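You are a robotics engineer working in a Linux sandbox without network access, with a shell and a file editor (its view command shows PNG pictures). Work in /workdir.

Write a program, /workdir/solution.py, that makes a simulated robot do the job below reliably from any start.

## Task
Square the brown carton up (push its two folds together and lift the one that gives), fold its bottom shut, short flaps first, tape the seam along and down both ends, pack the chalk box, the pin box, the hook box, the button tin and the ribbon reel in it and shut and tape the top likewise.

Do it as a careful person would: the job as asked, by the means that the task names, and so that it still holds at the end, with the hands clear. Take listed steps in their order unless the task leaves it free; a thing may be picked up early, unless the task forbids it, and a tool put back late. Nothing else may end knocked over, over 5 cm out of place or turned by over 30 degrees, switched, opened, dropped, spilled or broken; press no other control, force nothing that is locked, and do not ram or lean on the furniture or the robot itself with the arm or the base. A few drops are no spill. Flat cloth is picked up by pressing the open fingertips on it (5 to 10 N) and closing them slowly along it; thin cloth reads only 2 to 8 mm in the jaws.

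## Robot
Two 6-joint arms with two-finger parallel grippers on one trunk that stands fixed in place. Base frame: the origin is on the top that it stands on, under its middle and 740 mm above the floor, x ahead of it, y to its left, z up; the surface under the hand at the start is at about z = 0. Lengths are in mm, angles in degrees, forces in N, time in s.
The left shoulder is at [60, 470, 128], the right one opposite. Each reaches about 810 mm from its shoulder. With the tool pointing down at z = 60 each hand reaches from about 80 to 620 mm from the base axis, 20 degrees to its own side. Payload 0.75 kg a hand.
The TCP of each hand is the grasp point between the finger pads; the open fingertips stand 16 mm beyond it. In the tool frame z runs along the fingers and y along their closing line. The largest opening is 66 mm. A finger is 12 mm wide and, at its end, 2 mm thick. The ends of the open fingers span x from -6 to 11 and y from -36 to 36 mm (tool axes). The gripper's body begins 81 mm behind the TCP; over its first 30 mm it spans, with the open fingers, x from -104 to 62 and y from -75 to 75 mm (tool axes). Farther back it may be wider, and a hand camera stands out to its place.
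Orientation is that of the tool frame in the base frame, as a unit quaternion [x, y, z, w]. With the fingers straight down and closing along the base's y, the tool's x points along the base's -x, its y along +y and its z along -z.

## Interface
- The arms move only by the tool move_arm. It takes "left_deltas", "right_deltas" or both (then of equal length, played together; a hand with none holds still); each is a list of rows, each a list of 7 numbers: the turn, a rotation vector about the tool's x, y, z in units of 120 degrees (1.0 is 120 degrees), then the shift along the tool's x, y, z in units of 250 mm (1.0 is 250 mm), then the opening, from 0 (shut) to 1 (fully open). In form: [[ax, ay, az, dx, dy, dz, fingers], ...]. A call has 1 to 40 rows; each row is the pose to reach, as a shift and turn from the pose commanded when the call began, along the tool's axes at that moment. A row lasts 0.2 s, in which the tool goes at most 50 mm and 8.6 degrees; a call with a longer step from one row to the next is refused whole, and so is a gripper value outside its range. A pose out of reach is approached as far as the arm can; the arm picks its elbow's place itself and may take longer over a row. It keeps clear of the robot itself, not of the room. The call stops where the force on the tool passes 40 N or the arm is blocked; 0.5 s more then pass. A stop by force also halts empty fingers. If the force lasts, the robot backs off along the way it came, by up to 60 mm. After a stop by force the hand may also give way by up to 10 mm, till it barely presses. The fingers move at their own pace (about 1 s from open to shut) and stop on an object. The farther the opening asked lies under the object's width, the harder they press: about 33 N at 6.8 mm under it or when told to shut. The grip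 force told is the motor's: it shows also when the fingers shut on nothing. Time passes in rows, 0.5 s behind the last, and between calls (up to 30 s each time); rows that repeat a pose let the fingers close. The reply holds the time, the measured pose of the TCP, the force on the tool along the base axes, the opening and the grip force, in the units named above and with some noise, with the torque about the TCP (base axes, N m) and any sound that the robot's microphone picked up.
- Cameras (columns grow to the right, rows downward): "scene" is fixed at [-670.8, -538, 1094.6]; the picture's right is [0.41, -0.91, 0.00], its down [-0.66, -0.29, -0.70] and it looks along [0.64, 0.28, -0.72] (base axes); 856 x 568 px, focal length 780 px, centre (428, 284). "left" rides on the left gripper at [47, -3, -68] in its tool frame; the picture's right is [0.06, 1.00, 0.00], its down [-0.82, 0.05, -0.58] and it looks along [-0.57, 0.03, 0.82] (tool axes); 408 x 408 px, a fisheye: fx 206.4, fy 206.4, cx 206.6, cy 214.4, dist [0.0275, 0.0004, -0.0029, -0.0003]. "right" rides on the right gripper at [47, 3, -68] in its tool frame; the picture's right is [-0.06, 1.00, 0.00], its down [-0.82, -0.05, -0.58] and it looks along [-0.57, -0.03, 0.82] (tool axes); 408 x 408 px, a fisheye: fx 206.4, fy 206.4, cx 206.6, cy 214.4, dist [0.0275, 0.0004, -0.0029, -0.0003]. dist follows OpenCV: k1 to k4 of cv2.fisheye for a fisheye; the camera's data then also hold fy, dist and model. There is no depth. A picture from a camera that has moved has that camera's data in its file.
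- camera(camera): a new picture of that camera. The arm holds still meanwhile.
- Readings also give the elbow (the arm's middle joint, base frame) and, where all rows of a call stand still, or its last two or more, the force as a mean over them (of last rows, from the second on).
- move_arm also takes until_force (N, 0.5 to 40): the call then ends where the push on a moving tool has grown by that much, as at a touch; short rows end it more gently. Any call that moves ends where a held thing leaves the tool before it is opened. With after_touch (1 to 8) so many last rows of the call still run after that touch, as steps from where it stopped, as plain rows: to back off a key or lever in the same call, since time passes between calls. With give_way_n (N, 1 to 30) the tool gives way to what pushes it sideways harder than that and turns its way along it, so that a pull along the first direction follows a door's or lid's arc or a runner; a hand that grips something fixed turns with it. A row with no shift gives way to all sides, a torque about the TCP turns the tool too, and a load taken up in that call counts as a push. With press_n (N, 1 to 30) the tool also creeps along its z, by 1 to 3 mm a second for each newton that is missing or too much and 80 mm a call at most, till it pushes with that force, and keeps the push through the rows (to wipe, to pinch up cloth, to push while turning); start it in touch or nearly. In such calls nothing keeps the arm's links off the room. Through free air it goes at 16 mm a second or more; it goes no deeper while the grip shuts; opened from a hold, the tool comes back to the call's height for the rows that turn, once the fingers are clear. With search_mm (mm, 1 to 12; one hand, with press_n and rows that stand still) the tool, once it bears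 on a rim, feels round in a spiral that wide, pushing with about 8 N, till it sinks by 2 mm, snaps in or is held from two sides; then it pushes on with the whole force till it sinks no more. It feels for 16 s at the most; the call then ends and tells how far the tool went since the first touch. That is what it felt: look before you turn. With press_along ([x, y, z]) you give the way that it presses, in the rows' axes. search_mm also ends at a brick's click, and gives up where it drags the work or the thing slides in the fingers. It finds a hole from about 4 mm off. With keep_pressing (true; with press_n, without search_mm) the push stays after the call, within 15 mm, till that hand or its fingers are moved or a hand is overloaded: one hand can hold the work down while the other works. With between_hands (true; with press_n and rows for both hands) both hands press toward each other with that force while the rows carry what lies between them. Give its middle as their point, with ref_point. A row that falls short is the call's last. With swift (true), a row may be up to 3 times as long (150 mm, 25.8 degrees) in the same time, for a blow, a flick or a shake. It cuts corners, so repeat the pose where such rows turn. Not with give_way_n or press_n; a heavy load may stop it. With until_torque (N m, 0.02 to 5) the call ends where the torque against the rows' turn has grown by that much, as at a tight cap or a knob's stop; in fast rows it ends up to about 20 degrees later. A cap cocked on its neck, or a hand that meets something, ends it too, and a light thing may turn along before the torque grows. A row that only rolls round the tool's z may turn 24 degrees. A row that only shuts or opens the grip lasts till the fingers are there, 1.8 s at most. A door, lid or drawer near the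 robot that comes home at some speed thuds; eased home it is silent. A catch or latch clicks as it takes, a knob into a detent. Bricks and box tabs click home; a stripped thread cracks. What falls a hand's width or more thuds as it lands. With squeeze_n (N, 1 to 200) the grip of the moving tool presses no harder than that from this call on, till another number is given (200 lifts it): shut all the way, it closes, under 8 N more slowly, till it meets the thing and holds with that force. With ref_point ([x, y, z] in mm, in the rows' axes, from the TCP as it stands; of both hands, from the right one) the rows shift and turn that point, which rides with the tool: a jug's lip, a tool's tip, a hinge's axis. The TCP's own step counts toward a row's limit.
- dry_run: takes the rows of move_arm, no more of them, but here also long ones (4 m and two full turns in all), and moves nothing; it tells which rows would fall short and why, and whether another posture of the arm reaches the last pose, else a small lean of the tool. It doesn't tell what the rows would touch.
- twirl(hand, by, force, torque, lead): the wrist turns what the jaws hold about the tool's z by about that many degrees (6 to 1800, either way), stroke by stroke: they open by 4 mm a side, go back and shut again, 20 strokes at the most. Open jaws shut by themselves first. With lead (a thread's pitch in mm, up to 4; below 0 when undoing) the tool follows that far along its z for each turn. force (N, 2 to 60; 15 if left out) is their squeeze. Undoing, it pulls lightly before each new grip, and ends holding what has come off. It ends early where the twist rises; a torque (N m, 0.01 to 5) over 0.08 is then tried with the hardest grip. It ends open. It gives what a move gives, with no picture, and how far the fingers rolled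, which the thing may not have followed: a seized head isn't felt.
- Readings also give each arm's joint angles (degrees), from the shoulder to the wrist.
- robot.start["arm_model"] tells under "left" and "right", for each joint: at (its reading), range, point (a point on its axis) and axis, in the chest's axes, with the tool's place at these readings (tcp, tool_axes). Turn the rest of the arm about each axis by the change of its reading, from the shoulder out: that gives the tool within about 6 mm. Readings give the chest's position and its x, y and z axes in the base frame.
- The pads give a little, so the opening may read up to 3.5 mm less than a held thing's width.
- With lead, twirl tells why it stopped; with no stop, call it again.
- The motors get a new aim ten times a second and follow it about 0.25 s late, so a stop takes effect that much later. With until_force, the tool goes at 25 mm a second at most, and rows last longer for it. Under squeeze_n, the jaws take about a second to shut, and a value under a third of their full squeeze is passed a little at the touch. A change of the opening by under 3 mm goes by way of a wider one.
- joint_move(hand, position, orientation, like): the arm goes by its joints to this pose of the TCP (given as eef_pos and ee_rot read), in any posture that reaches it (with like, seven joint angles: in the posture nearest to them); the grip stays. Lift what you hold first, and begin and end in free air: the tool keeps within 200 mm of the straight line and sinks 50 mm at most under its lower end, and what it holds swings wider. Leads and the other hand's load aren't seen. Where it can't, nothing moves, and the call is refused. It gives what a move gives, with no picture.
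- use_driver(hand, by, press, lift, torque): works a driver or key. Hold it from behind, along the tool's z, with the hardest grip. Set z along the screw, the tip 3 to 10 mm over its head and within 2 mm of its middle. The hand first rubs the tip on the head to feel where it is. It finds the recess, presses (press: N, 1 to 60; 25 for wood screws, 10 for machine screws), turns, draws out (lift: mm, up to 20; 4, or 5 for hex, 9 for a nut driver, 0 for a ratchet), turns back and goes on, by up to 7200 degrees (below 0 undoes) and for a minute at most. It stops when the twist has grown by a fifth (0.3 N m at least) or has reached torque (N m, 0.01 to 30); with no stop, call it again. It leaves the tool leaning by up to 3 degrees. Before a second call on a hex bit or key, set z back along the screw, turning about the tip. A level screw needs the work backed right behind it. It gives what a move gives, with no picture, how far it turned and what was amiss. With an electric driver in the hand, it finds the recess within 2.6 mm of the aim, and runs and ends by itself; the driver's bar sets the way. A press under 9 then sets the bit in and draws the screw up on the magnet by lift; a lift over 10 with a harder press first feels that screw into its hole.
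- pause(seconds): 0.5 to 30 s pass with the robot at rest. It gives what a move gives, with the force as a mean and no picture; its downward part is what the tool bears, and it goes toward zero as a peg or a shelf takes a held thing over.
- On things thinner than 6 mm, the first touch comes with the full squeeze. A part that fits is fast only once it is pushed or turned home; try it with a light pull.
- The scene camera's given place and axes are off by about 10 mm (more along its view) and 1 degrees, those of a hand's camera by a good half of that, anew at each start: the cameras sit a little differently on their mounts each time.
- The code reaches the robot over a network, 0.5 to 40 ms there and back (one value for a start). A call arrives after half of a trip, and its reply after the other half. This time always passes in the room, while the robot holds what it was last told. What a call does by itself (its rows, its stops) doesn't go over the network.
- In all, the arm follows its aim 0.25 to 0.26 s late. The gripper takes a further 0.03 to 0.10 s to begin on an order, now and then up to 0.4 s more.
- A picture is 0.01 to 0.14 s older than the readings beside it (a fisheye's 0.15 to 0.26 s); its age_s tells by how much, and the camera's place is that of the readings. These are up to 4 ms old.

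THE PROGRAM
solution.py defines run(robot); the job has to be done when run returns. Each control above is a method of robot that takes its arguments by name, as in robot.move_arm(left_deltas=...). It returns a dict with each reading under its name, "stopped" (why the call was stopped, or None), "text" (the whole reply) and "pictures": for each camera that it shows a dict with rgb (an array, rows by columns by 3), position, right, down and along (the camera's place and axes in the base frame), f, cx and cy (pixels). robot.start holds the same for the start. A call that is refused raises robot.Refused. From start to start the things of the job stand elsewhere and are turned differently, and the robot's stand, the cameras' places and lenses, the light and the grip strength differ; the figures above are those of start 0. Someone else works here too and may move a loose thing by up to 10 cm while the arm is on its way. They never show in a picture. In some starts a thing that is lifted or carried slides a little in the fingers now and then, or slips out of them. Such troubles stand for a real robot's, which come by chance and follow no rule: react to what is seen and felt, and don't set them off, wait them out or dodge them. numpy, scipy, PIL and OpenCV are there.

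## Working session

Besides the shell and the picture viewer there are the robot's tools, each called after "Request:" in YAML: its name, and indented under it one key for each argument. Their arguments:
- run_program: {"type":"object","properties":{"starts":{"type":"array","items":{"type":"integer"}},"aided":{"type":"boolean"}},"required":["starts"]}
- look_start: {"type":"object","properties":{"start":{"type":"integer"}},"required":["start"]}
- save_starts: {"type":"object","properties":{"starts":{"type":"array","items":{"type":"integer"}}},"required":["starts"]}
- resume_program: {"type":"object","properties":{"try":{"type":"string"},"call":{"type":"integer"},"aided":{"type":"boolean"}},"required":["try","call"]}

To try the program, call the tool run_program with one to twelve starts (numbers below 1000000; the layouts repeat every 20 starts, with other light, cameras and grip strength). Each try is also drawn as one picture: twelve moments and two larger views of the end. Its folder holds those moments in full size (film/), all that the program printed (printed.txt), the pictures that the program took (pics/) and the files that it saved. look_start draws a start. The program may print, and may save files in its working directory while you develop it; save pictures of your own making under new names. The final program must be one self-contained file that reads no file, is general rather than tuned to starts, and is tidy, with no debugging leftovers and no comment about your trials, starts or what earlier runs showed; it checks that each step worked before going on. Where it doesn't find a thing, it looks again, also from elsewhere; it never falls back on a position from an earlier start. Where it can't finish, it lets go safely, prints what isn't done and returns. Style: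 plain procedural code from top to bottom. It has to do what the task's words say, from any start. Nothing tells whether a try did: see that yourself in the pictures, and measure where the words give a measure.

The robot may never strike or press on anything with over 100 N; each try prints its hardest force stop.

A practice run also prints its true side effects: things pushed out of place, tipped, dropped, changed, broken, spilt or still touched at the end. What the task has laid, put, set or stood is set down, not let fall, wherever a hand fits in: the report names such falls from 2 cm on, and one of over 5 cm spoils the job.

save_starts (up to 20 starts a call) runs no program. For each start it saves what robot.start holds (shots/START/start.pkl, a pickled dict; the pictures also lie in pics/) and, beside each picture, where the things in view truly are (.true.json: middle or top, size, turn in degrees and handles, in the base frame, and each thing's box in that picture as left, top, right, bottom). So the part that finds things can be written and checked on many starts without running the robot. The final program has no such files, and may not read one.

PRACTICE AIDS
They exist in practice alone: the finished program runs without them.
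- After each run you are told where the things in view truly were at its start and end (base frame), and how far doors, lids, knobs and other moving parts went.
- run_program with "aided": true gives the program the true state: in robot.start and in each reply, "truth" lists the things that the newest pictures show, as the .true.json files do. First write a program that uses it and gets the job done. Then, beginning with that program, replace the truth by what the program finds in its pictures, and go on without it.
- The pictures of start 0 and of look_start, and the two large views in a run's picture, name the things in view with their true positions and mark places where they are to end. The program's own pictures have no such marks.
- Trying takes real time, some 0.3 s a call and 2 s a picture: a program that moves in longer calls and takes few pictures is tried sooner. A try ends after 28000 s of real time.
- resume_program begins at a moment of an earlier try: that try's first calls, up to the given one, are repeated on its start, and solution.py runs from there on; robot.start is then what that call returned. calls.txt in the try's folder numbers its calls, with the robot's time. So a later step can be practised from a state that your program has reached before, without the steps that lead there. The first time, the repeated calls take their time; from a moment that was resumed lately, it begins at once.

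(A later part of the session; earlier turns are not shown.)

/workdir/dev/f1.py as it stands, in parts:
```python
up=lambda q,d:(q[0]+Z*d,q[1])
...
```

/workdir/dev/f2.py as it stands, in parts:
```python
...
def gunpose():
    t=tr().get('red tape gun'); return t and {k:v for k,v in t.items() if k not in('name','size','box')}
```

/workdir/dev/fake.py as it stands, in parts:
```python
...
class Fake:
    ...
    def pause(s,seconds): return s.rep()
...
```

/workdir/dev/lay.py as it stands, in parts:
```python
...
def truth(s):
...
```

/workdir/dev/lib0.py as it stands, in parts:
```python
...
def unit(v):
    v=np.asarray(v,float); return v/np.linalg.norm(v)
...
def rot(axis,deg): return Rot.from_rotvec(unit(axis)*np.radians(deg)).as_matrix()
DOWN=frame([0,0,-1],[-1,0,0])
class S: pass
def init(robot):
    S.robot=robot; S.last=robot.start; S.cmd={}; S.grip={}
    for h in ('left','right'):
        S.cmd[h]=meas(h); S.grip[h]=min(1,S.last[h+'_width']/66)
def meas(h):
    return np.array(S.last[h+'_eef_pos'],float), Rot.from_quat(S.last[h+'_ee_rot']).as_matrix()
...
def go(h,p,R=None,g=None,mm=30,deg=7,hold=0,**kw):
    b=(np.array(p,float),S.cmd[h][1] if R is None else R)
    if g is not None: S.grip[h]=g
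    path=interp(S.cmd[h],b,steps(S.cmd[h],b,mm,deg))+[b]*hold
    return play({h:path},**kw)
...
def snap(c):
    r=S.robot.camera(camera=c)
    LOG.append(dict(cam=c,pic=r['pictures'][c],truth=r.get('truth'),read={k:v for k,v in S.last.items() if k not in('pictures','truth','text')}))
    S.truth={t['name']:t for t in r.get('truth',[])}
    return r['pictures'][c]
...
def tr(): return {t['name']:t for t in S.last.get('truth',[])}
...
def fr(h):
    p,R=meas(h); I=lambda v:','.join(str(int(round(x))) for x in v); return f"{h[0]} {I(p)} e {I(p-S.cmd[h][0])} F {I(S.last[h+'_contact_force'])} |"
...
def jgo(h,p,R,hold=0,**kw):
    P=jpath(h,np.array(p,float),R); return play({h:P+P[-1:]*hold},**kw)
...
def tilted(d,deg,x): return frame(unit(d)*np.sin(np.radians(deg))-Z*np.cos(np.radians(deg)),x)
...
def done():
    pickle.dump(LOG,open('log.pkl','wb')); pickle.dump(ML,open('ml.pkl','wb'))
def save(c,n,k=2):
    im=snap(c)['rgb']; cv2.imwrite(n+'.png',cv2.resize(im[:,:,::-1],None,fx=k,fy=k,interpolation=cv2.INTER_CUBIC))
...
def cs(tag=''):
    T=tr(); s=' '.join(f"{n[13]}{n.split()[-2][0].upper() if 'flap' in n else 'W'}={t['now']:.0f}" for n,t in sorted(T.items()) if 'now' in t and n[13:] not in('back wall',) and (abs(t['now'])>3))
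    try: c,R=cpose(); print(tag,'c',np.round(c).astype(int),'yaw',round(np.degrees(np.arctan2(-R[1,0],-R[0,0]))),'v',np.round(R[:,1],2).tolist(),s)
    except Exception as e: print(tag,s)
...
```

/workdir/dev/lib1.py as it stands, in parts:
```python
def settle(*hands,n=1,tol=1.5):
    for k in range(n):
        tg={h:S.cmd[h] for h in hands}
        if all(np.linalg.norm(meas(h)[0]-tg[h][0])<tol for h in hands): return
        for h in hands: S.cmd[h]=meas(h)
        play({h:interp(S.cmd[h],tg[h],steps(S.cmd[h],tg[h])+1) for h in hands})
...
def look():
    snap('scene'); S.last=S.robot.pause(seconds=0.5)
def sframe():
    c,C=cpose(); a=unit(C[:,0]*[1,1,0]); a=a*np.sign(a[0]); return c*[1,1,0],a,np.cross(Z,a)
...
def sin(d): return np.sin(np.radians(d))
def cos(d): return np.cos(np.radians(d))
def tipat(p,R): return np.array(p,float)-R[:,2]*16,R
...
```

View /workdir/dev/a.png

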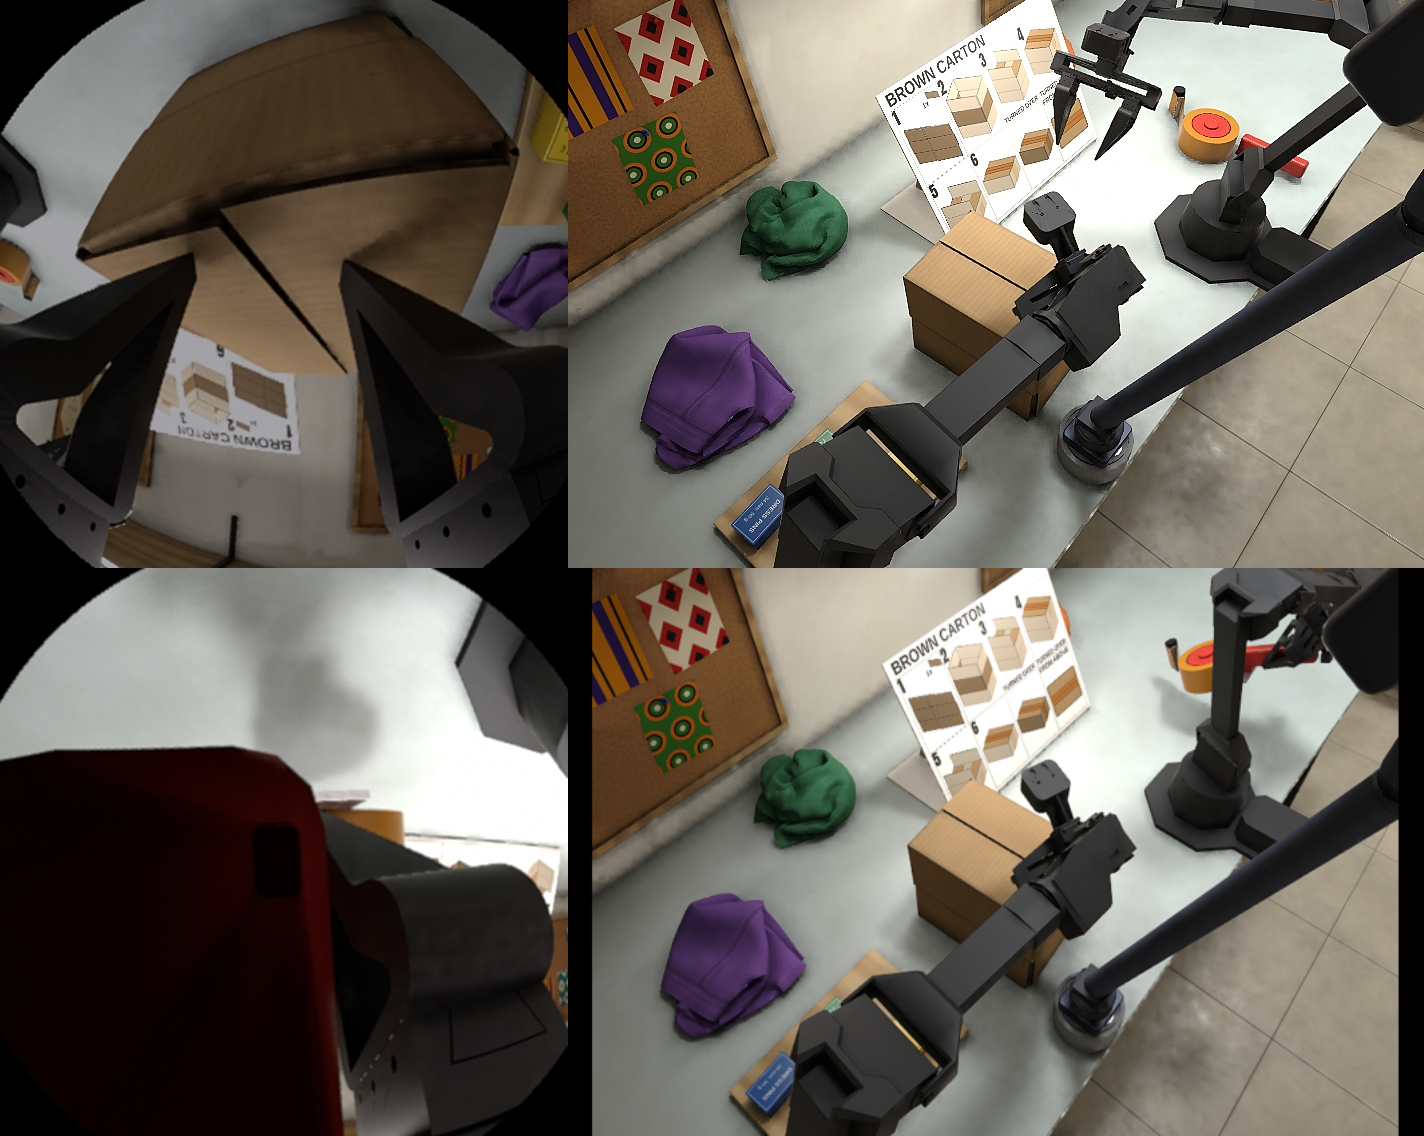

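```bash
cd /workdir
cat > dev/f3.py <<'E'
def tapeinfo():
    return [ {k:v for k,v in t.items() if k!='box'} for n,t in tr().items() if 'tape' in n and 'gun' not in n]
def gunrel():
    t=tr()['red tape gun']; Rg=rot(Z,t['yaw'])@rot(Y,t['tilt']); p,R=meas('right')
    S.Rrel=R.T@Rg; S.prel=R.T@(np.array(t['handles'][0])-p)
def roller(c,a,b):
    t=tr().get('red tape gun')
    if not t: return None
    H=np.array(t['handles'][0]); d=np.array(t['centre'])-H
    e=unit(d); y=unit(np.cross(-b,e)); k=np.arctan2(17,94); Xg=e*np.cos(k)-y*np.sin(k); Yg=e*np.sin(k)+y*np.cos(k)
    P=H+236*Xg-34*Yg-c
    return np.array([P@a,P@b,P[2],np.degrees(np.arcsin(Xg@a)),np.degrees(np.arcsin(Xg@b))])
def tape(h,c,a,b):
    off=np.zeros(3)
    def G(x,z,lam):
        Rg=rot(b,-lam)@np.column_stack([-Z,a,-b]); R=Rg@S.Rrel.T
        return c+a*x+Z*z+off-Rg@[236,-34,0]-R@S.prel,R
    def mv(x,z,lam,mm=10):
        go('right',*G(x,z,lam),mm=mm,deg=3,hold=1); print((x,z-h,lam),'F',np.round(S.last['right_contact_force']),roller(c,a,b),tapeinfo(),end=' '); cs()
    return G,mv,off
E
cat > dev/e18.py <<'E'
def run(robot):
    init(robot); S.grip['right']=0; look(); gunrel(); c,a,b=sframe(); h=170
    G,mv,off=tape(h,c,a,b)
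    go('right',S.cmd['right'][0]+Z*120)
    p,R=G(100,150,15); p=p+[-30,-230,0]
    jgo('right',p,R); go('right',*G(170,h+10,15)); go('right',*G(160,h-50,15),hold=1); settle('right'); look()
    r=roller(c,a,b); print(r); off-=a*(r[0]-160)+b*r[1]+Z*(r[2]-h+50)
    mv(140,h-50,15); mv(128,h-50,15); mv(116,h-50,15); mv(116,h-25,15); mv(116,h,15); save('scene','s1',1)
    mv(112,h+5,15); mv(90,h+3,15); mv(50,h+3,15); mv(10,h+3,15); save('scene','s2',1); save('left','l2')
    done()
E
cat dev/lib0.py dev/lib1.py dev/f1.py dev/f2.py dev/f3.py dev/e18.py > solution.py; python3 - <<'E'
import pickle
ml=pickle.load(open('runs/036_start11/ml.pkl','rb')); print([t['name'] for t in ml[-1]['read']['truth']])
E
python3 dev/fake.py runs/036_start11
```

```text
['brown carton', 'chalk box', 'brown carton inside', 'pin box', 'hook box', 'brown carton right bottom flap', 'brown carton right wall', 'brown carton front bottom flap', 'red tape gun', 'brown carton back bottom flap', 'brown carton back wall', 'brown carton right top flap', 'brown carton left bottom flap', 'brown carton front top flap', 'brown carton back top flap', 'brown carton left wall']
!! call 3 {'hh': 152, 'pole': 50, 'left': 45, 'right': -99} {'left': array([120., -52., 184.]), 'right': array([358., -38., 390.])}
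!! call 5 {'hh': 119, 'pole': 50, 'left': 45, 'right': -99} {'left': array([120., -52., 184.]), 'right': array([420., 344., 398.])}
!! call 6 {'hh': 267, 'pole': 50, 'left': 45, 'right': -99} {'left': array([120., -52., 184.]), 'right': array([463., 575., 438.])}
!! call 7 {'hh': 371, 'pole': 50, 'left': 45, 'right': -99} {'left': array([120., -52., 184.]), 'right': array([451., 574., 438.])}
!! call 8 {'hh': 361, 'pole': 50, 'left': 45, 'right': -99} {'left': array([120., -52., 184.]), 'right': array([439., 573., 438.])}
!! call 9 {'hh': 364, 'pole': 50, 'left': 45, 'right': -99} {'left': array([120., -52., 184.]), 'right': array([439., 573., 463.])}
!! call 10 {'hh': 375, 'pole': 50, 'left': 45, 'right': -99} {'left': array([120., -52., 184.]), 'right': array([439., 573., 488.])}
!! call 11 {'hh': 381, 'pole': 50, 'left': 45, 'right': -99} {'left': array([120., -52., 184.]), 'right': array([435., 572., 493.])}
!! call 12 {'hh': 364, 'pole': 50, 'left': 45, 'right': -99} {'left': array([120., -52., 184.]), 'right': array([413., 571., 491.])}
!! call 13 {'hh': 334, 'pole': 50, 'left': 45, 'right': -99} {'left': array([120., -52., 184.]), 'right': array([373., 568., 491.])}
!! call 14 {'hh': 300, 'pole': 50, 'left': 45, 'right': -99} {'left': array([120., -52., 184.]), 'right': array([334., 565., 491.])}
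calls 14
```

```bash
cd /workdir; cat > dev/e19.py <<'E'
def run(robot):
    init(robot)
    for tl,gp,dz in ((30,50,0),(30,50,-8),(45,50,0),(15,50,-4),(30,50,7)):
        jgo('right',[230,-660,200],DOWN,hold=1); snap('right')
        t=S.truth['red tape gun']; H=np.array(t['handles'][0]); Rg=rot(Z,t['yaw']); Xg=Rg[:,0]
        R=tilted(Xg,tl,-Xg); p=H+Xg*gp+Z*dz
        jgo('right',p+Z*120,R); go('right',p+Z*40); settle('right'); go('right',p,hold=1); settle('right')
        go('right',p,g=0,hold=8); s=f"{tl,gp,dz} w{S.last['right_width']} gf{S.last['right_grip_force']} "
        go('right',p+Z*120,mm=15,hold=2); t=tr()['red tape gun']; s+=f"tilt {t['tilt']} "
        S.last=robot.pause(seconds=5); t=tr()['red tape gun']; d=np.array(t['handles'][0])-meas('right')[0]
        print(s,t['tilt'],d,S.last['right_ft_torque'],S.last['right_mean force'])
        go('right',p,mm=10,hold=2); go('right',p,g=1,hold=5); go('right',p+Z*120)
    done()
E
cat dev/lib0.py dev/lib1.py dev/e19.py > solution.py
```

```text
(no output)
```

Request:
run_program:
  starts: [11]
  aided: true

```text
start 11: the program ran to its end; ended at 125 s after 60 calls; force stops 1, the hardest at 43 N; side effects: none; picture: runs/037_start11/film.png
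truly, at the start (base frame, mm): brown carton middle [138.0, -253.0, 2.0], turned -92.0 degrees; chalk box middle [188.0, 60.0, 26.0], turned 87.0 degrees; brown carton inside top [99.0, -251.0, 79.0], turned -92.0 degrees; pin box middle [282.0, 242.0, 23.0], turned 95.0 degrees; hook box middle [284.0, 142.0, 25.0], turned 91.0 degrees; button tin middle [184.0, 246.0, 26.0], turned 91.0 degrees; ribbon reel middle [184.0, 154.0, 26.0], turned 81.0 degrees; carton leaflet middle [470.0, -345.0, 133.0], turned -90.0 degrees; trimmings board middle [234.0, 153.0, 6.0], turned 91.0 degrees; brown carton front top flap middle [222.0, -256.0, 2.0], turned to 0.0 degrees (shut 90.0, open 0.0); brown carton left top flap middle [220.0, -221.0, 8.0], turned to 0.0 degrees (shut 90.0, open 0.0); brown carton back top flap middle [216.0, -406.0, 11.0], turned to 0.0 degrees (shut 90.0, open 0.0); brown carton left wall middle [140.0, -217.0, 8.0], turned to 2.0 degrees (shut 90.0, open 0.0); brown carton back wall middle [132.0, -402.0, 11.0], turned to 178.0 degrees (shut 90.0, open 0.0); green t-shirt middle [633.0, 4.0, 29.0]; purple shorts middle [465.0, 284.0, 22.0]
truly, at the end (base frame, mm): brown carton middle [138.0, -253.0, 2.0], turned -92.0 degrees; chalk box middle [188.0, 60.0, 26.0], turned 87.0 degrees; brown carton inside top [99.0, -251.0, 79.0], turned -92.0 degrees; pin box middle [282.0, 242.0, 23.0], turned 95.0 degrees; hook box middle [284.0, 142.0, 25.0], turned 91.0 degrees; button tin middle [184.0, 246.0, 26.0], turned 91.0 degrees; ribbon reel middle [184.0, 154.0, 26.0], turned 81.0 degrees; red tape gun middle [152.0, -733.0, 29.0], turned 36.0 degrees; trimmings board middle [234.0, 153.0, 6.0], turned 91.0 degrees; green t-shirt middle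 [633.0, 4.0, 29.0]; purple shorts middle [465.0, 284.0, 22.0]; brown carton left top flap middle [220.0, -221.0, 8.0], turned to 0.0 degrees (shut 90.0, open 0.0); brown carton front top flap middle [222.0, -256.0, 2.0], turned to 0.0 degrees (shut 90.0, open 0.0); brown carton left wall middle [140.0, -217.0, 8.0], turned to 2.0 degrees (shut 90.0, open 0.0); brown carton back wall middle [132.0, -402.0, 11.0], turned to 178.0 degrees (shut 90.0, open 0.0); brown carton back top flap middle [216.0, -406.0, 11.0], turned to 0.0 degrees (shut 90.0, open 0.0)
truly, parts that move: brown carton front top flap turns from 90 (shut) to 0 (open) degrees: 0 at the start, 0 to 0 on the way, 0 at the end; brown carton left top flap turns from 90 (shut) to 0 (open) degrees: 0 at the start, 0 to 0 on the way, 0 at the end; brown carton back top flap turns from 90 (shut) to 0 (open) degrees: 0 at the start, 0 to 0 on the way, 0 at the end; brown carton left wall turns from 90 (shut) to 0 (open) degrees: 2 at the start, 2 to 2 on the way, 2 at the end; brown carton back wall turns from 90 (shut) to 0 (open) degrees: 178 at the start, 178 to 178 on the way, 178 at the end; brown carton back bottom flap turns from 90 (shut) to 0 (open) degrees: 0 at the start, 0 to 0 on the way, 0 at the end; brown carton right top flap turns from 90 (shut) to 0 (open) degrees: -0 at the start, -0 to -0 on the way, -0 at the end
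(30, 50, 0) w22.5 gf26.9 tilt 13  13 [-44.9  -5.   10. ] [-0.16, 0.24, -0.08] [-0.05, -0.58, -5.89]
STOPPED stopped in row 1 (right hand): the force on the tool passed its limit at 43 N (the readings are from after the
(30, 50, -8) w35.5 gf0.1 tilt 9  9 [-45.4  -3.3  12.9] [-0.13, 0.29, -0.05] [-0.05, -0.62, -5.86]
(45, 50, 0) w23.4 gf27.2 tilt 3  4 [-49.   -7.1  -1.9] [-0.18, 0.32, -0.04] [-0.14, -0.54, -5.86]
STOPPED stopped in row 10 (right hand): the held thing left the tool; the commanded pose is now the measured one
(15, 50, -4) w22.6 gf27.1 tilt 0  0 [ -50.6  -44.7 -108.7] [0.04, -0.03, 0.02] [-0.14, -0.29, 0.82]
(30, 50, 7) w22.5 gf27.0 tilt 16  17 [-37.9 -25.4   5.9] [-0.31, 0.19, -0.01] [0.07, -0.94, -5.66]
```

```bash
cd /workdir
tail -16 runs/036_start11/calls.txt | tr '\n' ';'
cat >> dev/f3.py <<'E'
def takegun():
    S.grip['right']=0.85
    jgo('right',[250,-450,330],DOWN); jgo('right',[230,-660,200],DOWN,hold=1); snap('right')
    t=S.truth.get('red tape gun',dict(handles=[[60,-690,29]],yaw=0)); H=np.array(t['handles'][0]); Xg=rot(Z,t['yaw'])[:,0]
    R=tilted(Xg,42,-Xg); p=H+Xg*46; S.gunhome=(p,R)
    jgo('right',p+Z*120,R); go('right',p+Z*40); settle('right'); go('right',p,hold=1); settle('right')
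    go('right',p,g=0,hold=8)
    go('right',p+Z*150,mm=15,hold=2); look(); gunrel(); print(gunpose(),S.prel)
E
sed -i "s/init(robot); S.grip\['right'\]=0; look(); gunrel();/init(robot); takegun();/; s/,15)/,10)/g" dev/e18.py
cat dev/lib0.py dev/lib1.py dev/f1.py dev/f2.py dev/f3.py dev/e18.py > solution.py
```

```text
125 252.6 s camera;126 253.7 s pause;127 253.7 s camera;128 253.8 s camera;129 257.9 s move_arm;130 260.0 s move_arm;131 260.1 s camera;132 262.0 s move_arm;133 263.4 s move_arm;134 264.3 s move_arm;135 265.2 s move_arm;136 268.2 s move_arm;137 271.5 s move_arm;138 271.5 s camera;139 272.6 s pause;140 272.6 s camera;
```

Request:
resume_program:
  try: "runs/036_start11"
  call: 128
  aided: true

```text
start 11: the program ran to its end; ended at 296 s after 30 calls; force stops 0; side effects: pk goods was pushed out of place; carton back bottom is still touched; carton front bottom is still touched; tape gun is still touched; picture: runs/038_start11/film.png
truly, at the start (base frame, mm): brown carton middle [138.0, -253.0, 2.0], turned -92.0 degrees; chalk box middle [188.0, 60.0, 26.0], turned 87.0 degrees; brown carton inside top [99.0, -251.0, 79.0], turned -92.0 degrees; pin box middle [282.0, 242.0, 23.0], turned 95.0 degrees; hook box middle [284.0, 142.0, 25.0], turned 91.0 degrees; button tin middle [184.0, 246.0, 26.0], turned 91.0 degrees; ribbon reel middle [184.0, 154.0, 26.0], turned 81.0 degrees; carton leaflet middle [470.0, -345.0, 133.0], turned -90.0 degrees; trimmings board middle [234.0, 153.0, 6.0], turned 91.0 degrees; brown carton front top flap middle [222.0, -256.0, 2.0], turned to 0.0 degrees (shut 90.0, open 0.0); brown carton left top flap middle [220.0, -221.0, 8.0], turned to 0.0 degrees (shut 90.0, open 0.0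); brown carton back top flap middle [216.0, -406.0, 11.0], turned to 0.0 degrees (shut 90.0, open 0.0); brown carton left wall middle [140.0, -217.0, 8.0], turned to 2.0 degrees (shut 90.0, open 0.0); brown carton back wall middle [132.0, -402.0, 11.0], turned to 178.0 degrees (shut 90.0, open 0.0); green t-shirt middle [633.0, 4.0, 29.0]; purple shorts middle [465.0, 284.0, 22.0]
truly, at the end (base frame, mm): brown carton middle [203.0, 27.0, 121.0], turned -177.0 degrees; chalk box middle [170.0, 171.0, 26.0], turned 87.0 degrees; brown carton inside top [207.0, -50.0, 161.0], turned -177.0 degrees; pin box middle [265.0, 352.0, 23.0], turned 94.0 degrees; hook box middle [266.0, 253.0, 25.0], turned 90.0 degrees; brown carton right bottom flap middle [136.0, -53.0, 163.0], turned to 90.7 degrees (shut 90.0, open 0.0); brown carton right wall middle [98.0, -57.0, 121.0], turned to 91.5 degrees (shut 90.0, open 0.0); red tape gun middle [239.0, -38.0, 332.0], turned -11.0 degrees; brown carton front bottom flap middle [205.0, -11.0, 167.0], turned to 90.3 degrees (shut 90.0, open 0.0); brown carton back bottom flap middle [214.0, -88.0, 168.0], turned to 88.2 degrees (shut 90.0, open 0.0); brown carton back wall middle [216.0, -126.0, 121.0], turned to 88.5 degrees (shut 90.0, open 0.0); brown carton right top flap middle [98.0, -57.0, 41.0], turned to -0.0 degrees (shut 90.0, open 0.0); brown carton left bottom flap middle [283.0, -47.0, 163.0], turned to 90.4 degrees (shut 90.0, open 0.0); brown carton front top flap middle [202.0, 29.0, 38.0], turned to -3.3 degrees (shut 90.0, open 0.0); brown carton left wall middle [321.0, -43.0, 121.0], turned to 91.5 degrees (shut 90.0, open 0.0); trimmings board middle [216.0, 264.0, 6.0], turned 91.0 degrees
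truly, parts that move: brown carton front top flap turns from 90 (shut) to 0 (open) degrees: 0 at the start, -4.1 to 1 on the way, -3.3 at the end; brown carton left top flap turns from 90 (shut) to 0 (open) degrees: 0 at the start, 0 to 0 on the way, -0 at the end; brown carton back top flap turns from 90 (shut) to 0 (open) degrees: 0 at the start, -0.2 to 5.1 on the way, 4.3 at the end; brown carton left wall turns from 90 (shut) to 0 (open) degrees: 2 at the start, 2 to 91.7 on the way, 91.5 at the end; brown carton back wall turns from 90 (shut) to 0 (open) degrees: 178 at the start, 88.3 to 178 on the way, 88.5 at the end; brown carton right bottom flap turns from 90 (shut) to 0 (open) degrees: 96.9 at the start, 90 to 96.9 on the way, 90.7 at the end; brown carton left bottom flap turns from 90 (shut) to 0 (open) degrees: 95.7 at the start, 89.3 to 95.7 on the way, 90.4 at the end; brown carton back bottom flap turns from 90 (shut) to 0 (open) degrees: -1.3 at the start, -1.3 to 90.4 on the way, 88.2 at the end
{'centre': [159.0, -681.0, 170.0], 'yaw': 2.0, 'tilt': 3, 'foot_top_z': [137.0, 202.0], 'handles': [[66.0, -701.0, 171.0]]} [ 33.   -1.6 -31.7]
[161.5 -14.9 112.5  11.1  -4.4]
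(140, -50, 10) F [ 2.  2. -4.] [139.5  -0.3 119.5  11.1  -4.4] []  c [209 -50 121] yaw 4 v [0.0, 0.0, -1.0] bB=88 bT=4 fB=90 fT=-3 lB=90 lW=92 rB=91 rW=92
(128, -50, 10) F [ 3.  5. -1.] [130.    1.8 123.5  11.7  -3.9] []  c [209 -50 121] yaw 4 v [0.0, 0.0, -1.0] bB=88 bT=4 fB=90 fT=-3 lB=90 lW=92 rB=91 rW=92
(116, -50, 10) F [ 3.  4. -2.] [125.4   0.2 124.   13.1  -4. ] []  c [209 -50 121] yaw 4 v [0.0, 0.0, -1.0] bB=88 bT=4 fB=90 fT=-3 lB=90 lW=92 rB=91 rW=92
(116, -25, 10) F [ 1. -0. -7.] [126.7  -1.6 150.2  13.9  -3.4] []  c [209 -50 121] yaw 4 v [0.0, 0.0, -1.0] bB=88 bT=4 fB=90 fT=-3 lB=90 lW=92 rB=91 rW=92
(116, 0, 10) F [-3. -3. -8.] [117.3  -1.9 182.8  13.1  -3.4] []  c [209 -50 121] yaw 4 v [0.0, 0.0, -1.0] bB=88 bT=4 fB=90 fT=-3 lB=90 lW=92 rB=91 rW=92
(112, 5, 10) F [-2. -3. -8.] [115.3  -1.8 185.9  13.4  -3.4] []  c [209 -50 121] yaw 4 v [0.0, 0.0, -1.0] bB=88 bT=4 fB=90 fT=-3 lB=90 lW=92 rB=91 rW=92
(90, 3, 10) F [3. 4. 1.] [ 96.8   1.6 182.   13.7  -3.4] []  c [210 -50 121] yaw 4 v [-0.0, 0.0, -1.0] bB=88 bT=4 fB=90 fT=-3 lB=90 lW=92 rB=91 rW=92
(50, 3, 10) F [2. 3. 1.] [ 55.8   2.5 182.   13.7  -3.4] []  c [210 -50 121] yaw 4 v [-0.0, 0.0, -1.0] bB=88 bT=4 fB=90 fT=-3 lB=90 lW=92 rB=91 rW=92
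(10, 3, 10) F [2. 2. 1.] [ 14.8   3.7 181.9  13.7  -2.8] []  c [210 -50 121] yaw 4 v [-0.0, 0.0, -1.0] bB=88 bT=4 fB=90 fT=-3 lB=90 lW=92 rB=91 rW=92
```

```bash
cd /workdir; python3 - <<'E'
import cv2,numpy as np
d='runs/038_start11/'
a=[cv2.resize(cv2.imread(d+n)[60:360,260:620],None,fx=2,fy=2,interpolation=cv2.INTER_CUBIC) for n in('s1.png','s2.png')]
l=cv2.resize(cv2.imread(d+'l2.png')[400:700,250:610],(720,600))
cv2.imwrite('dev/a.png',np.hstack([a[1],l]))
E
```

```text
(no output)
```

View /workdir/dev/a.png

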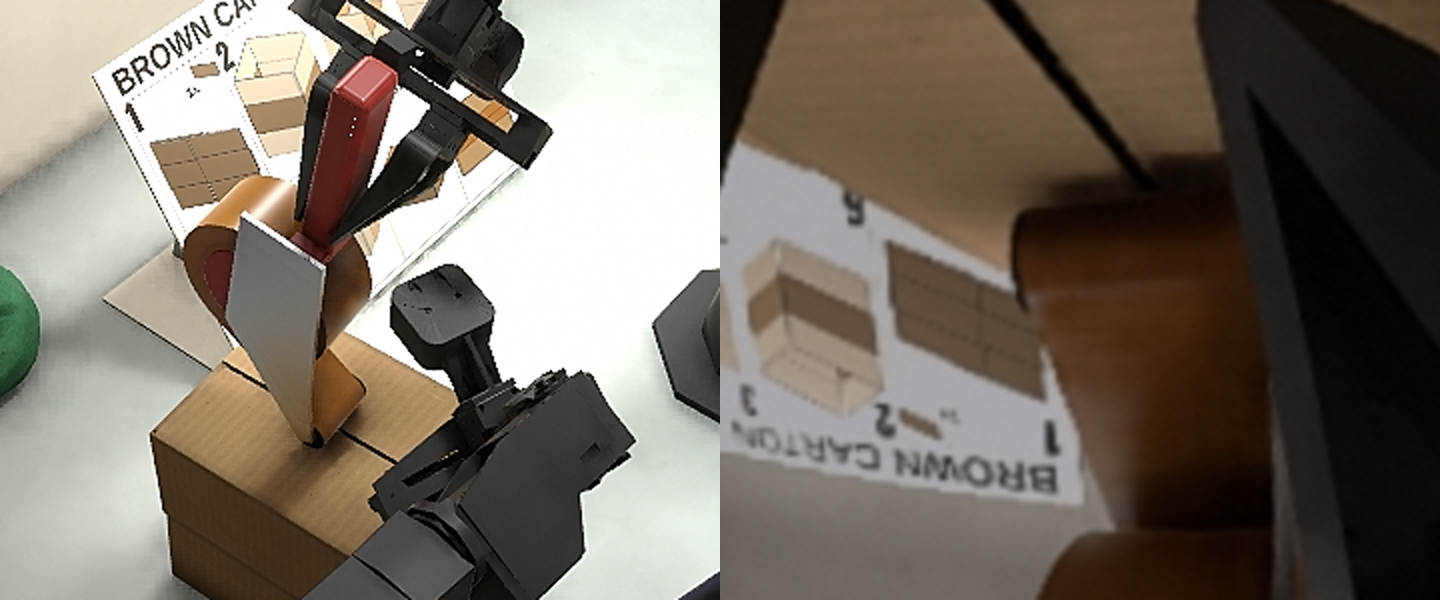

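```bash
cd /workdir; ls runs/027_start11/*.png; python3 - <<'E'
import cv2,numpy as np,pickle,sys
sys.path.insert(0,'dev'); from cam import *
L=pickle.load(open('runs/027_start11/log.pkl','rb'))
ims=[cv2.resize(L[i]['pic']['rgb'][90:330,80:320,::-1],None,fx=2.2,fy=2.2,interpolation=cv2.INTER_CUBIC) for i in (1,2,3)]
cv2.imwrite('dev/a.png',np.hstack(ims))
E
```

```text
runs/027_start11/film.png
runs/027_start11/g0.png
runs/027_start11/g1.png
runs/027_start11/g2.png
runs/027_start11/g3.png
runs/027_start11/g4.png
runs/027_start11/g5.png
```

View /workdir/dev/a.png

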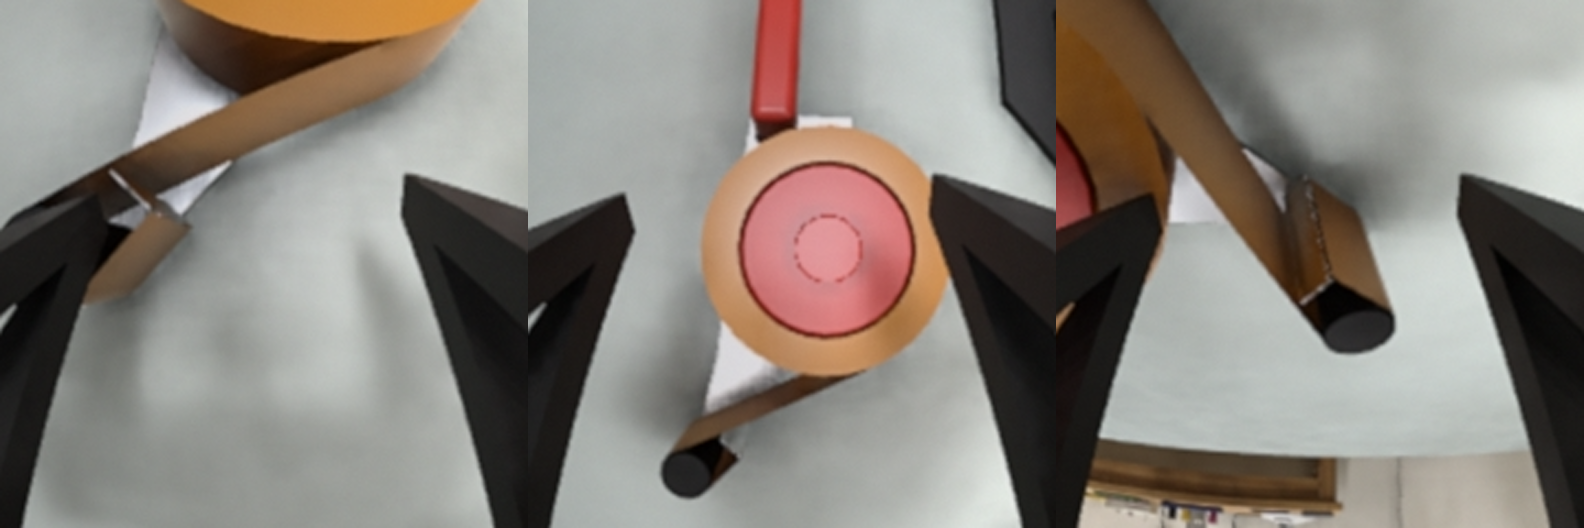

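```bash
cd /workdir; tail -32 runs/038_start11/calls.txt | tr '\n' ';'; cat > dev/e20.py <<'E'
def run(robot):
    init(robot); S.grip['right']=0; look(); c,a,b=sframe(); h=170
    t=tr()['red tape gun']; p,R=meas('right'); r=roller(c,a,b)
    Rg=rot(b,-r[3])@np.column_stack([-Z,a,-b]); S.Rrel=R.T@Rg; S.prel=R.T@(c+a*r[0]+b*r[1]+Z*r[2]-Rg@[236,-34,0]-p)
    G,mv,off=tape(h,c,a,b)
    for x in (125,110,95,80): mv(x,h-50,10)
    S.last=robot.pause(seconds=2); print(S.last['right_mean force'],S.last['right_ft_torque'])
    mv(85,h-25,10); mv(90,h-5,10); mv(95,h+3,10); mv(80,h-10,10); mv(50,h-15,10); mv(10,h-15,10); save('scene','s1',1)
    done()
E
cat dev/lib0.py dev/lib1.py dev/f1.py dev/f2.py dev/f3.py dev/e20.py > solution.py
```

```text
127 253.7 s camera;128 253.8 s camera;129 257.8 s move_arm;130 260.0 s move_arm;131 260.0 s camera;132 262.4 s move_arm;133 263.5 s move_arm;134 264.4 s move_arm;135 265.6 s move_arm;136 268.5 s move_arm;137 271.5 s move_arm;138 271.5 s camera;139 272.6 s pause;140 273.9 s move_arm;141 278.1 s move_arm;142 280.4 s move_arm;143 281.8 s move_arm;144 282.7 s move_arm;145 282.7 s camera;146 283.8 s pause;147 285.1 s move_arm;148 286.3 s move_arm;149 287.4 s move_arm;150 288.8 s move_arm;151 290.1 s move_arm;152 290.1 s camera;153 291.1 s move_arm;154 292.5 s move_arm;155 294.0 s move_arm;156 295.6 s move_arm;157 295.6 s camera;158 295.7 s camera;
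```

Request:
resume_program:
  try: "runs/038_start11"
  call: 147
  aided: true

```text
start 11: the program ran to its end; ended at 301 s after 14 calls; force stops 0; side effects: pk goods was pushed out of place; carton front bottom is still touched; tape gun is still touched; picture: runs/039_start11/film.png
truly, at the start (base frame, mm): brown carton middle [138.0, -253.0, 2.0], turned -92.0 degrees; chalk box middle [188.0, 60.0, 26.0], turned 87.0 degrees; brown carton inside top [99.0, -251.0, 79.0], turned -92.0 degrees; pin box middle [282.0, 242.0, 23.0], turned 95.0 degrees; hook box middle [284.0, 142.0, 25.0], turned 91.0 degrees; button tin middle [184.0, 246.0, 26.0], turned 91.0 degrees; ribbon reel middle [184.0, 154.0, 26.0], turned 81.0 degrees; carton leaflet middle [470.0, -345.0, 133.0], turned -90.0 degrees; trimmings board middle [234.0, 153.0, 6.0], turned 91.0 degrees; brown carton front top flap middle [222.0, -256.0, 2.0], turned to 0.0 degrees (shut 90.0, open 0.0); brown carton left top flap middle [220.0, -221.0, 8.0], turned to 0.0 degrees (shut 90.0, open 0.0); brown carton back top flap middle [216.0, -406.0, 11.0], turned to 0.0 degrees (shut 90.0, open 0.0); brown carton left wall middle [140.0, -217.0, 8.0], turned to 2.0 degrees (shut 90.0, open 0.0); brown carton back wall middle [132.0, -402.0, 11.0], turned to 178.0 degrees (shut 90.0, open 0.0); green t-shirt middle [633.0, 4.0, 29.0]; purple shorts middle [465.0, 284.0, 22.0]
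truly, at the end (base frame, mm): brown carton middle [202.0, 26.0, 121.0], turned -177.0 degrees; chalk box middle [170.0, 171.0, 26.0], turned 87.0 degrees; brown carton inside top [207.0, -51.0, 161.0], turned -177.0 degrees; pin box middle [265.0, 352.0, 23.0], turned 94.0 degrees; hook box middle [266.0, 253.0, 25.0], turned 90.0 degrees; brown carton right bottom flap middle [135.0, -54.0, 163.0], turned to 90.7 degrees (shut 90.0, open 0.0); brown carton right wall middle [97.0, -57.0, 121.0], turned to 91.1 degrees (shut 90.0, open 0.0); red tape gun middle [247.0, -40.0, 330.0], turned -2.0 degrees; brown carton front bottom flap middle [205.0, -12.0, 167.0], turned to 90.4 degrees (shut 90.0, open 0.0); brown carton back bottom flap middle [212.0, -89.0, 167.0], turned to 89.7 degrees (shut 90.0, open 0.0); brown carton back wall middle [214.0, -127.0, 121.0], turned to 88.9 degrees (shut 90.0, open 0.0); brown carton right top flap middle [97.0, -57.0, 41.0], turned to -0.0 degrees (shut 90.0, open 0.0); brown carton left bottom flap middle [282.0, -47.0, 163.0], turned to 90.4 degrees (shut 90.0, open 0.0); brown carton front top flap middle [202.0, 28.0, 38.0], turned to -3.1 degrees (shut 90.0, open 0.0); brown carton left wall middle [320.0, -44.0, 121.0], turned to 91.1 degrees (shut 90.0, open 0.0); trimmings board middle [216.0, 264.0, 6.0], turned 91.0 degrees
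truly, parts that move: brown carton front top flap turns from 90 (shut) to 0 (open) degrees: 0 at the start, -4.1 to 0 on the way, -3.1 at the end; brown carton left top flap turns from 90 (shut) to 0 (open) degrees: 0 at the start, 0 to 0 on the way, -0 at the end; brown carton back top flap turns from 90 (shut) to 0 (open) degrees: 0 at the start, 0 to 5.1 on the way, 3.8 at the end; brown carton left wall turns from 90 (shut) to 0 (open) degrees: 2 at the start, 2 to 91.7 on the way, 91.1 at the end; brown carton back wall turns from 90 (shut) to 0 (open) degrees: 178 at the start, 88.3 to 178 on the way, 88.9 at the end; brown carton right bottom flap turns from 90 (shut) to 0 (open) degrees: 90.7 at the start, 90.7 to 90.7 on the way, 90.7 at the end; brown carton right wall turns from 90 (shut) to 0 (open) degrees: 91.6 at the start, 91.1 to 91.7 on the way, 91.1 at the end; brown carton front bottom flap turns from 90 (shut) to 0 (open) degrees: 90.3 at the start, 90.3 to 90.4 on the way, 90.4 at the end
(125, -50, 10) F [ 4.  4. -3.] [130.3  -1.2 122.5  10.9  -4.4] []  c [209 -50 121] yaw 4 v [0.0, 0.0, -1.0] bB=88 bT=4 fB=90 fT=-3 lB=90 lW=92 rB=91 rW=92
(110, -50, 10) F [ 5.  4. -3.] [125.8  -5.8 124.   12.8  -4.5] []  c [209 -50 121] yaw 4 v [0.0, 0.0, -1.0] bB=88 bT=4 fB=90 fT=-3 lB=90 lW=92 rB=91 rW=92
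(95, -50, 10) F [ 6.  5. -1.] [124.6  -7.4 123.9  15.2  -4.1] []  c [209 -50 121] yaw 4 v [-0.0, 0.0, -1.0] bB=88 bT=4 fB=90 fT=-3 lB=90 lW=92 rB=91 rW=92
  note: heard: rip
(80, -50, 10) F [ 9.  5. -2.] [125.6 -10.3 127.8  18.2  -4.3] []  c [208 -50 122] yaw 4 v [0.01, 0.0, -1.0] bB=88 bT=4 fB=90 fT=-3 lB=90 lW=92 rB=91 rW=92
[8.47, 4.11, -1.81] [0.13, -0.63, -0.02]
  note: heard: rip
(85, -25, 10) F [ 2. -2. -8.] [122.8 -10.8 155.9  18.5  -3.7] []  c [207 -51 123] yaw 4 v [0.02, 0.0, -1.0] bB=87 bT=4 fB=90 fT=-3 lB=90 lW=92 rB=91 rW=92
(90, -5, 10) F [-1. -3. -5.] [114.3  -6.9 178.5  16.7  -3. ] []  c [208 -50 121] yaw 4 v [-0.0, 0.0, -1.0] bB=88 bT=4 fB=90 fT=-3 lB=90 lW=91 rB=91 rW=91
(95, 3, 10) F [-2. -2. -8.] [100.9  -4.4 183.8  13.1  -3.4] []  c [208 -50 121] yaw 4 v [-0.0, 0.0, -1.0] bB=88 bT=4 fB=90 fT=-3 lB=90 lW=91 rB=91 rW=91
  note: heard: rip
(80, -10, 10) F [3. 2. 6.] [ 95.    0.9 179.2  14.6  -2.3] []  c [208 -50 121] yaw 4 v [-0.0, 0.0, -1.0] bB=90 bT=4 fB=90 fT=-3 lB=90 lW=91 rB=91 rW=91
  note: heard: rip
(50, -15, 10) F [3. 3. 8.] [ 67.7   4.6 179.7  15.8  -1.2] []  c [208 -50 121] yaw 4 v [-0.0, 0.0, -1.0] bB=90 bT=4 fB=90 fT=-3 lB=90 lW=91 rB=91 rW=91
  note: heard: rip
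(10, -15, 10) F [2. 3. 8.] [ 27.6   4.5 179.7  15.8  -1.2] []  c [208 -50 121] yaw 4 v [-0.0, 0.0, -1.0] bB=90 bT=4 fB=90 fT=-3 lB=90 lW=91 rB=91 rW=91
```

```bash
cd /workdir; python3 - <<'E'
import cv2,numpy as np,glob
d='runs/039_start11/'
a=cv2.resize(cv2.imread(d+'s1.png')[110:380,280:560],None,fx=2.4,fy=2.4,interpolation=cv2.INTER_CUBIC)
f=cv2.imread(d+'film.png')[600:,640:]; f=cv2.resize(f,None,fx=a.shape[0]/f.shape[0],fy=a.shape[0]/f.shape[0])
cv2.imwrite('dev/a.png',np.hstack([a,f]))
E
```

```text
(no output)
```

View /workdir/dev/a.png

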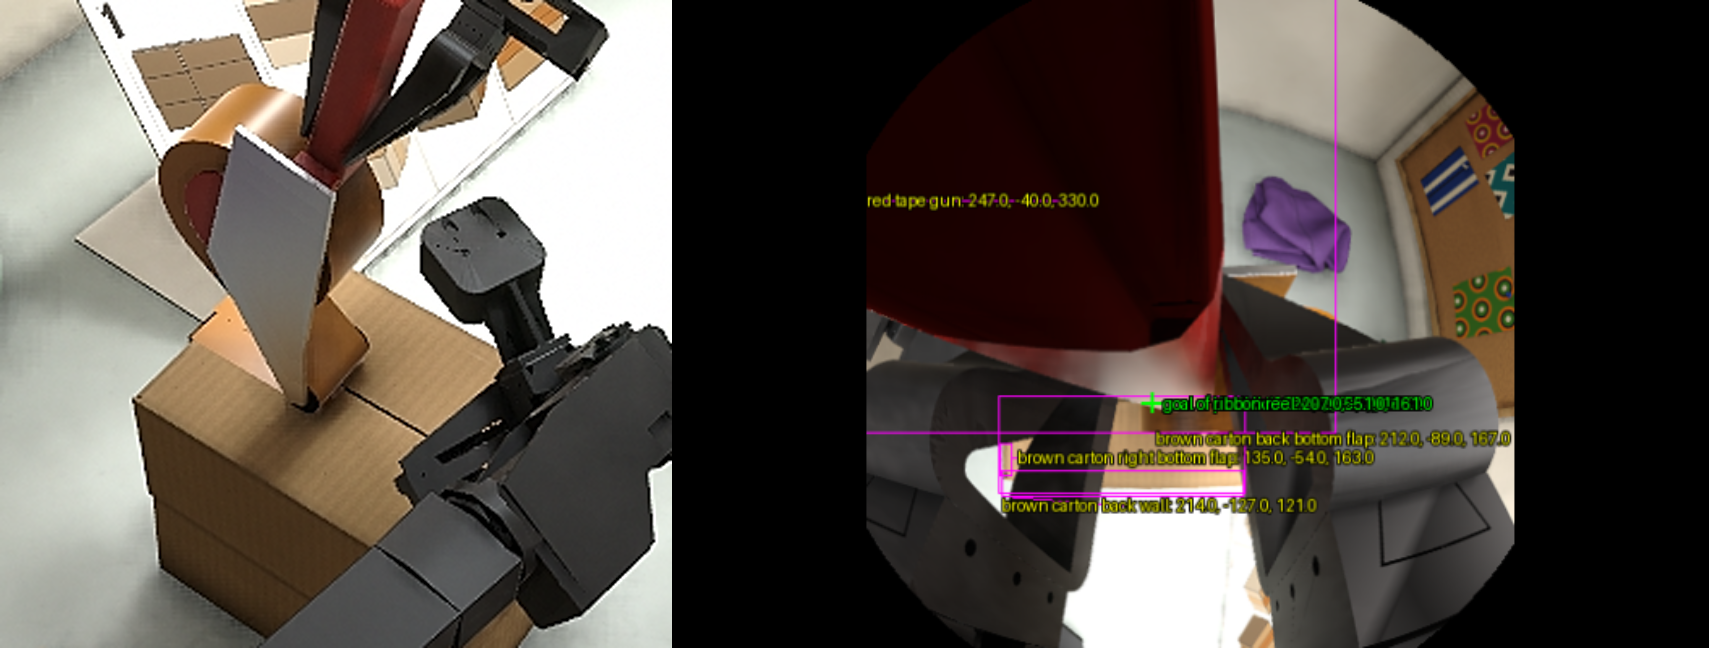

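```bash
cd /workdir
cat >> dev/f3.py <<'E'
def regun(c,a,b,dl=0):
    p,R=meas('right'); r=roller(c,a,b)
    Rg=rot(b,-r[3]+dl)@np.column_stack([-Z,a,-b]); S.Rrel=R.T@Rg; S.prel=R.T@(c+a*r[0]+b*r[1]+Z*r[2]-Rg@[236,-34,0]-p)
E
cat > dev/e21.py <<'E'
def run(robot):
    init(robot); S.grip['right']=0; look(); c,a,b=sframe(); h=170
    regun(c,a,b)
    G,mv,off=tape(h,c,a,b)
    R=tilted(-b,48,b); q=tipat(c+a*-10+b*54+Z*(h+3),R)
    go('left',S.cmd['left'][0]+Z*50,mm=15); cs('off')
    S.grip['left']=1; go('left',S.cmd['left'][0]+b*90); go('left',*up(q,40)); go('left',*up(q,15)); settle('left'); go('left',*up(q,-22),mm=8,hold=1); print(fr('left'))
    off+=Z*27-a*(-17); off[:]=0
    for x,z,l in ((0,12,20),(-50,12,28),(-100,12,36),(-115,12,40),(-125,10,40),(-112,0,42),(-90,-10,42),(-75,-20,42),(-70,-35,42),(-70,-48,42)): mv(x,h+z,l)
    save('scene','s1',1)
    for l in (36,30,24,18,12): mv(-70,h-48,l)
    save('scene','s2',1)
    mv(-120,h-48,12); mv(-170,h-48,12); save('scene','s3',1)
    done()
E
cat dev/lib0.py dev/lib1.py dev/f1.py dev/f2.py dev/f3.py dev/e21.py > solution.py; sed -i "s/,tapeinfo(),end=' '); cs()/,end=' '); cs()/" solution.py dev/f3.py;  python3 dev/fake.py runs/039_start11
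```

```text
!! call 7 {'hh': 82, 'pole': 127, 'left': 27, 'right': 3} {'left': array([194.,  15., 162.]), 'right': array([ 97., -54., 370.])}
!! call 8 {'hh': 113, 'pole': 76, 'left': 27, 'right': -5} {'left': array([194.,  15., 162.]), 'right': array([ 22., -59., 360.])}
!! call 17 {'hh': 109, 'pole': 91, 'left': 27, 'right': 1} {'left': array([194.,  15., 162.]), 'right': array([ 71., -56., 308.])}
!! call 18 {'hh': 92, 'pole': 113, 'left': 27, 'right': -2} {'left': array([194.,  15., 162.]), 'right': array([ 90., -54., 314.])}
!! call 19 {'hh': 76, 'pole': 126, 'left': 27, 'right': 3} {'left': array([194.,  15., 162.]), 'right': array([111., -53., 318.])}
!! call 21 {'hh': 67, 'pole': 126, 'left': 27, 'right': 5} {'left': array([194.,  15., 162.]), 'right': array([ 81., -55., 320.])}
!! call 22 {'hh': 110, 'pole': 87, 'left': 27, 'right': -3} {'left': array([194.,  15., 162.]), 'right': array([ 32., -58., 320.])}
calls 22
```

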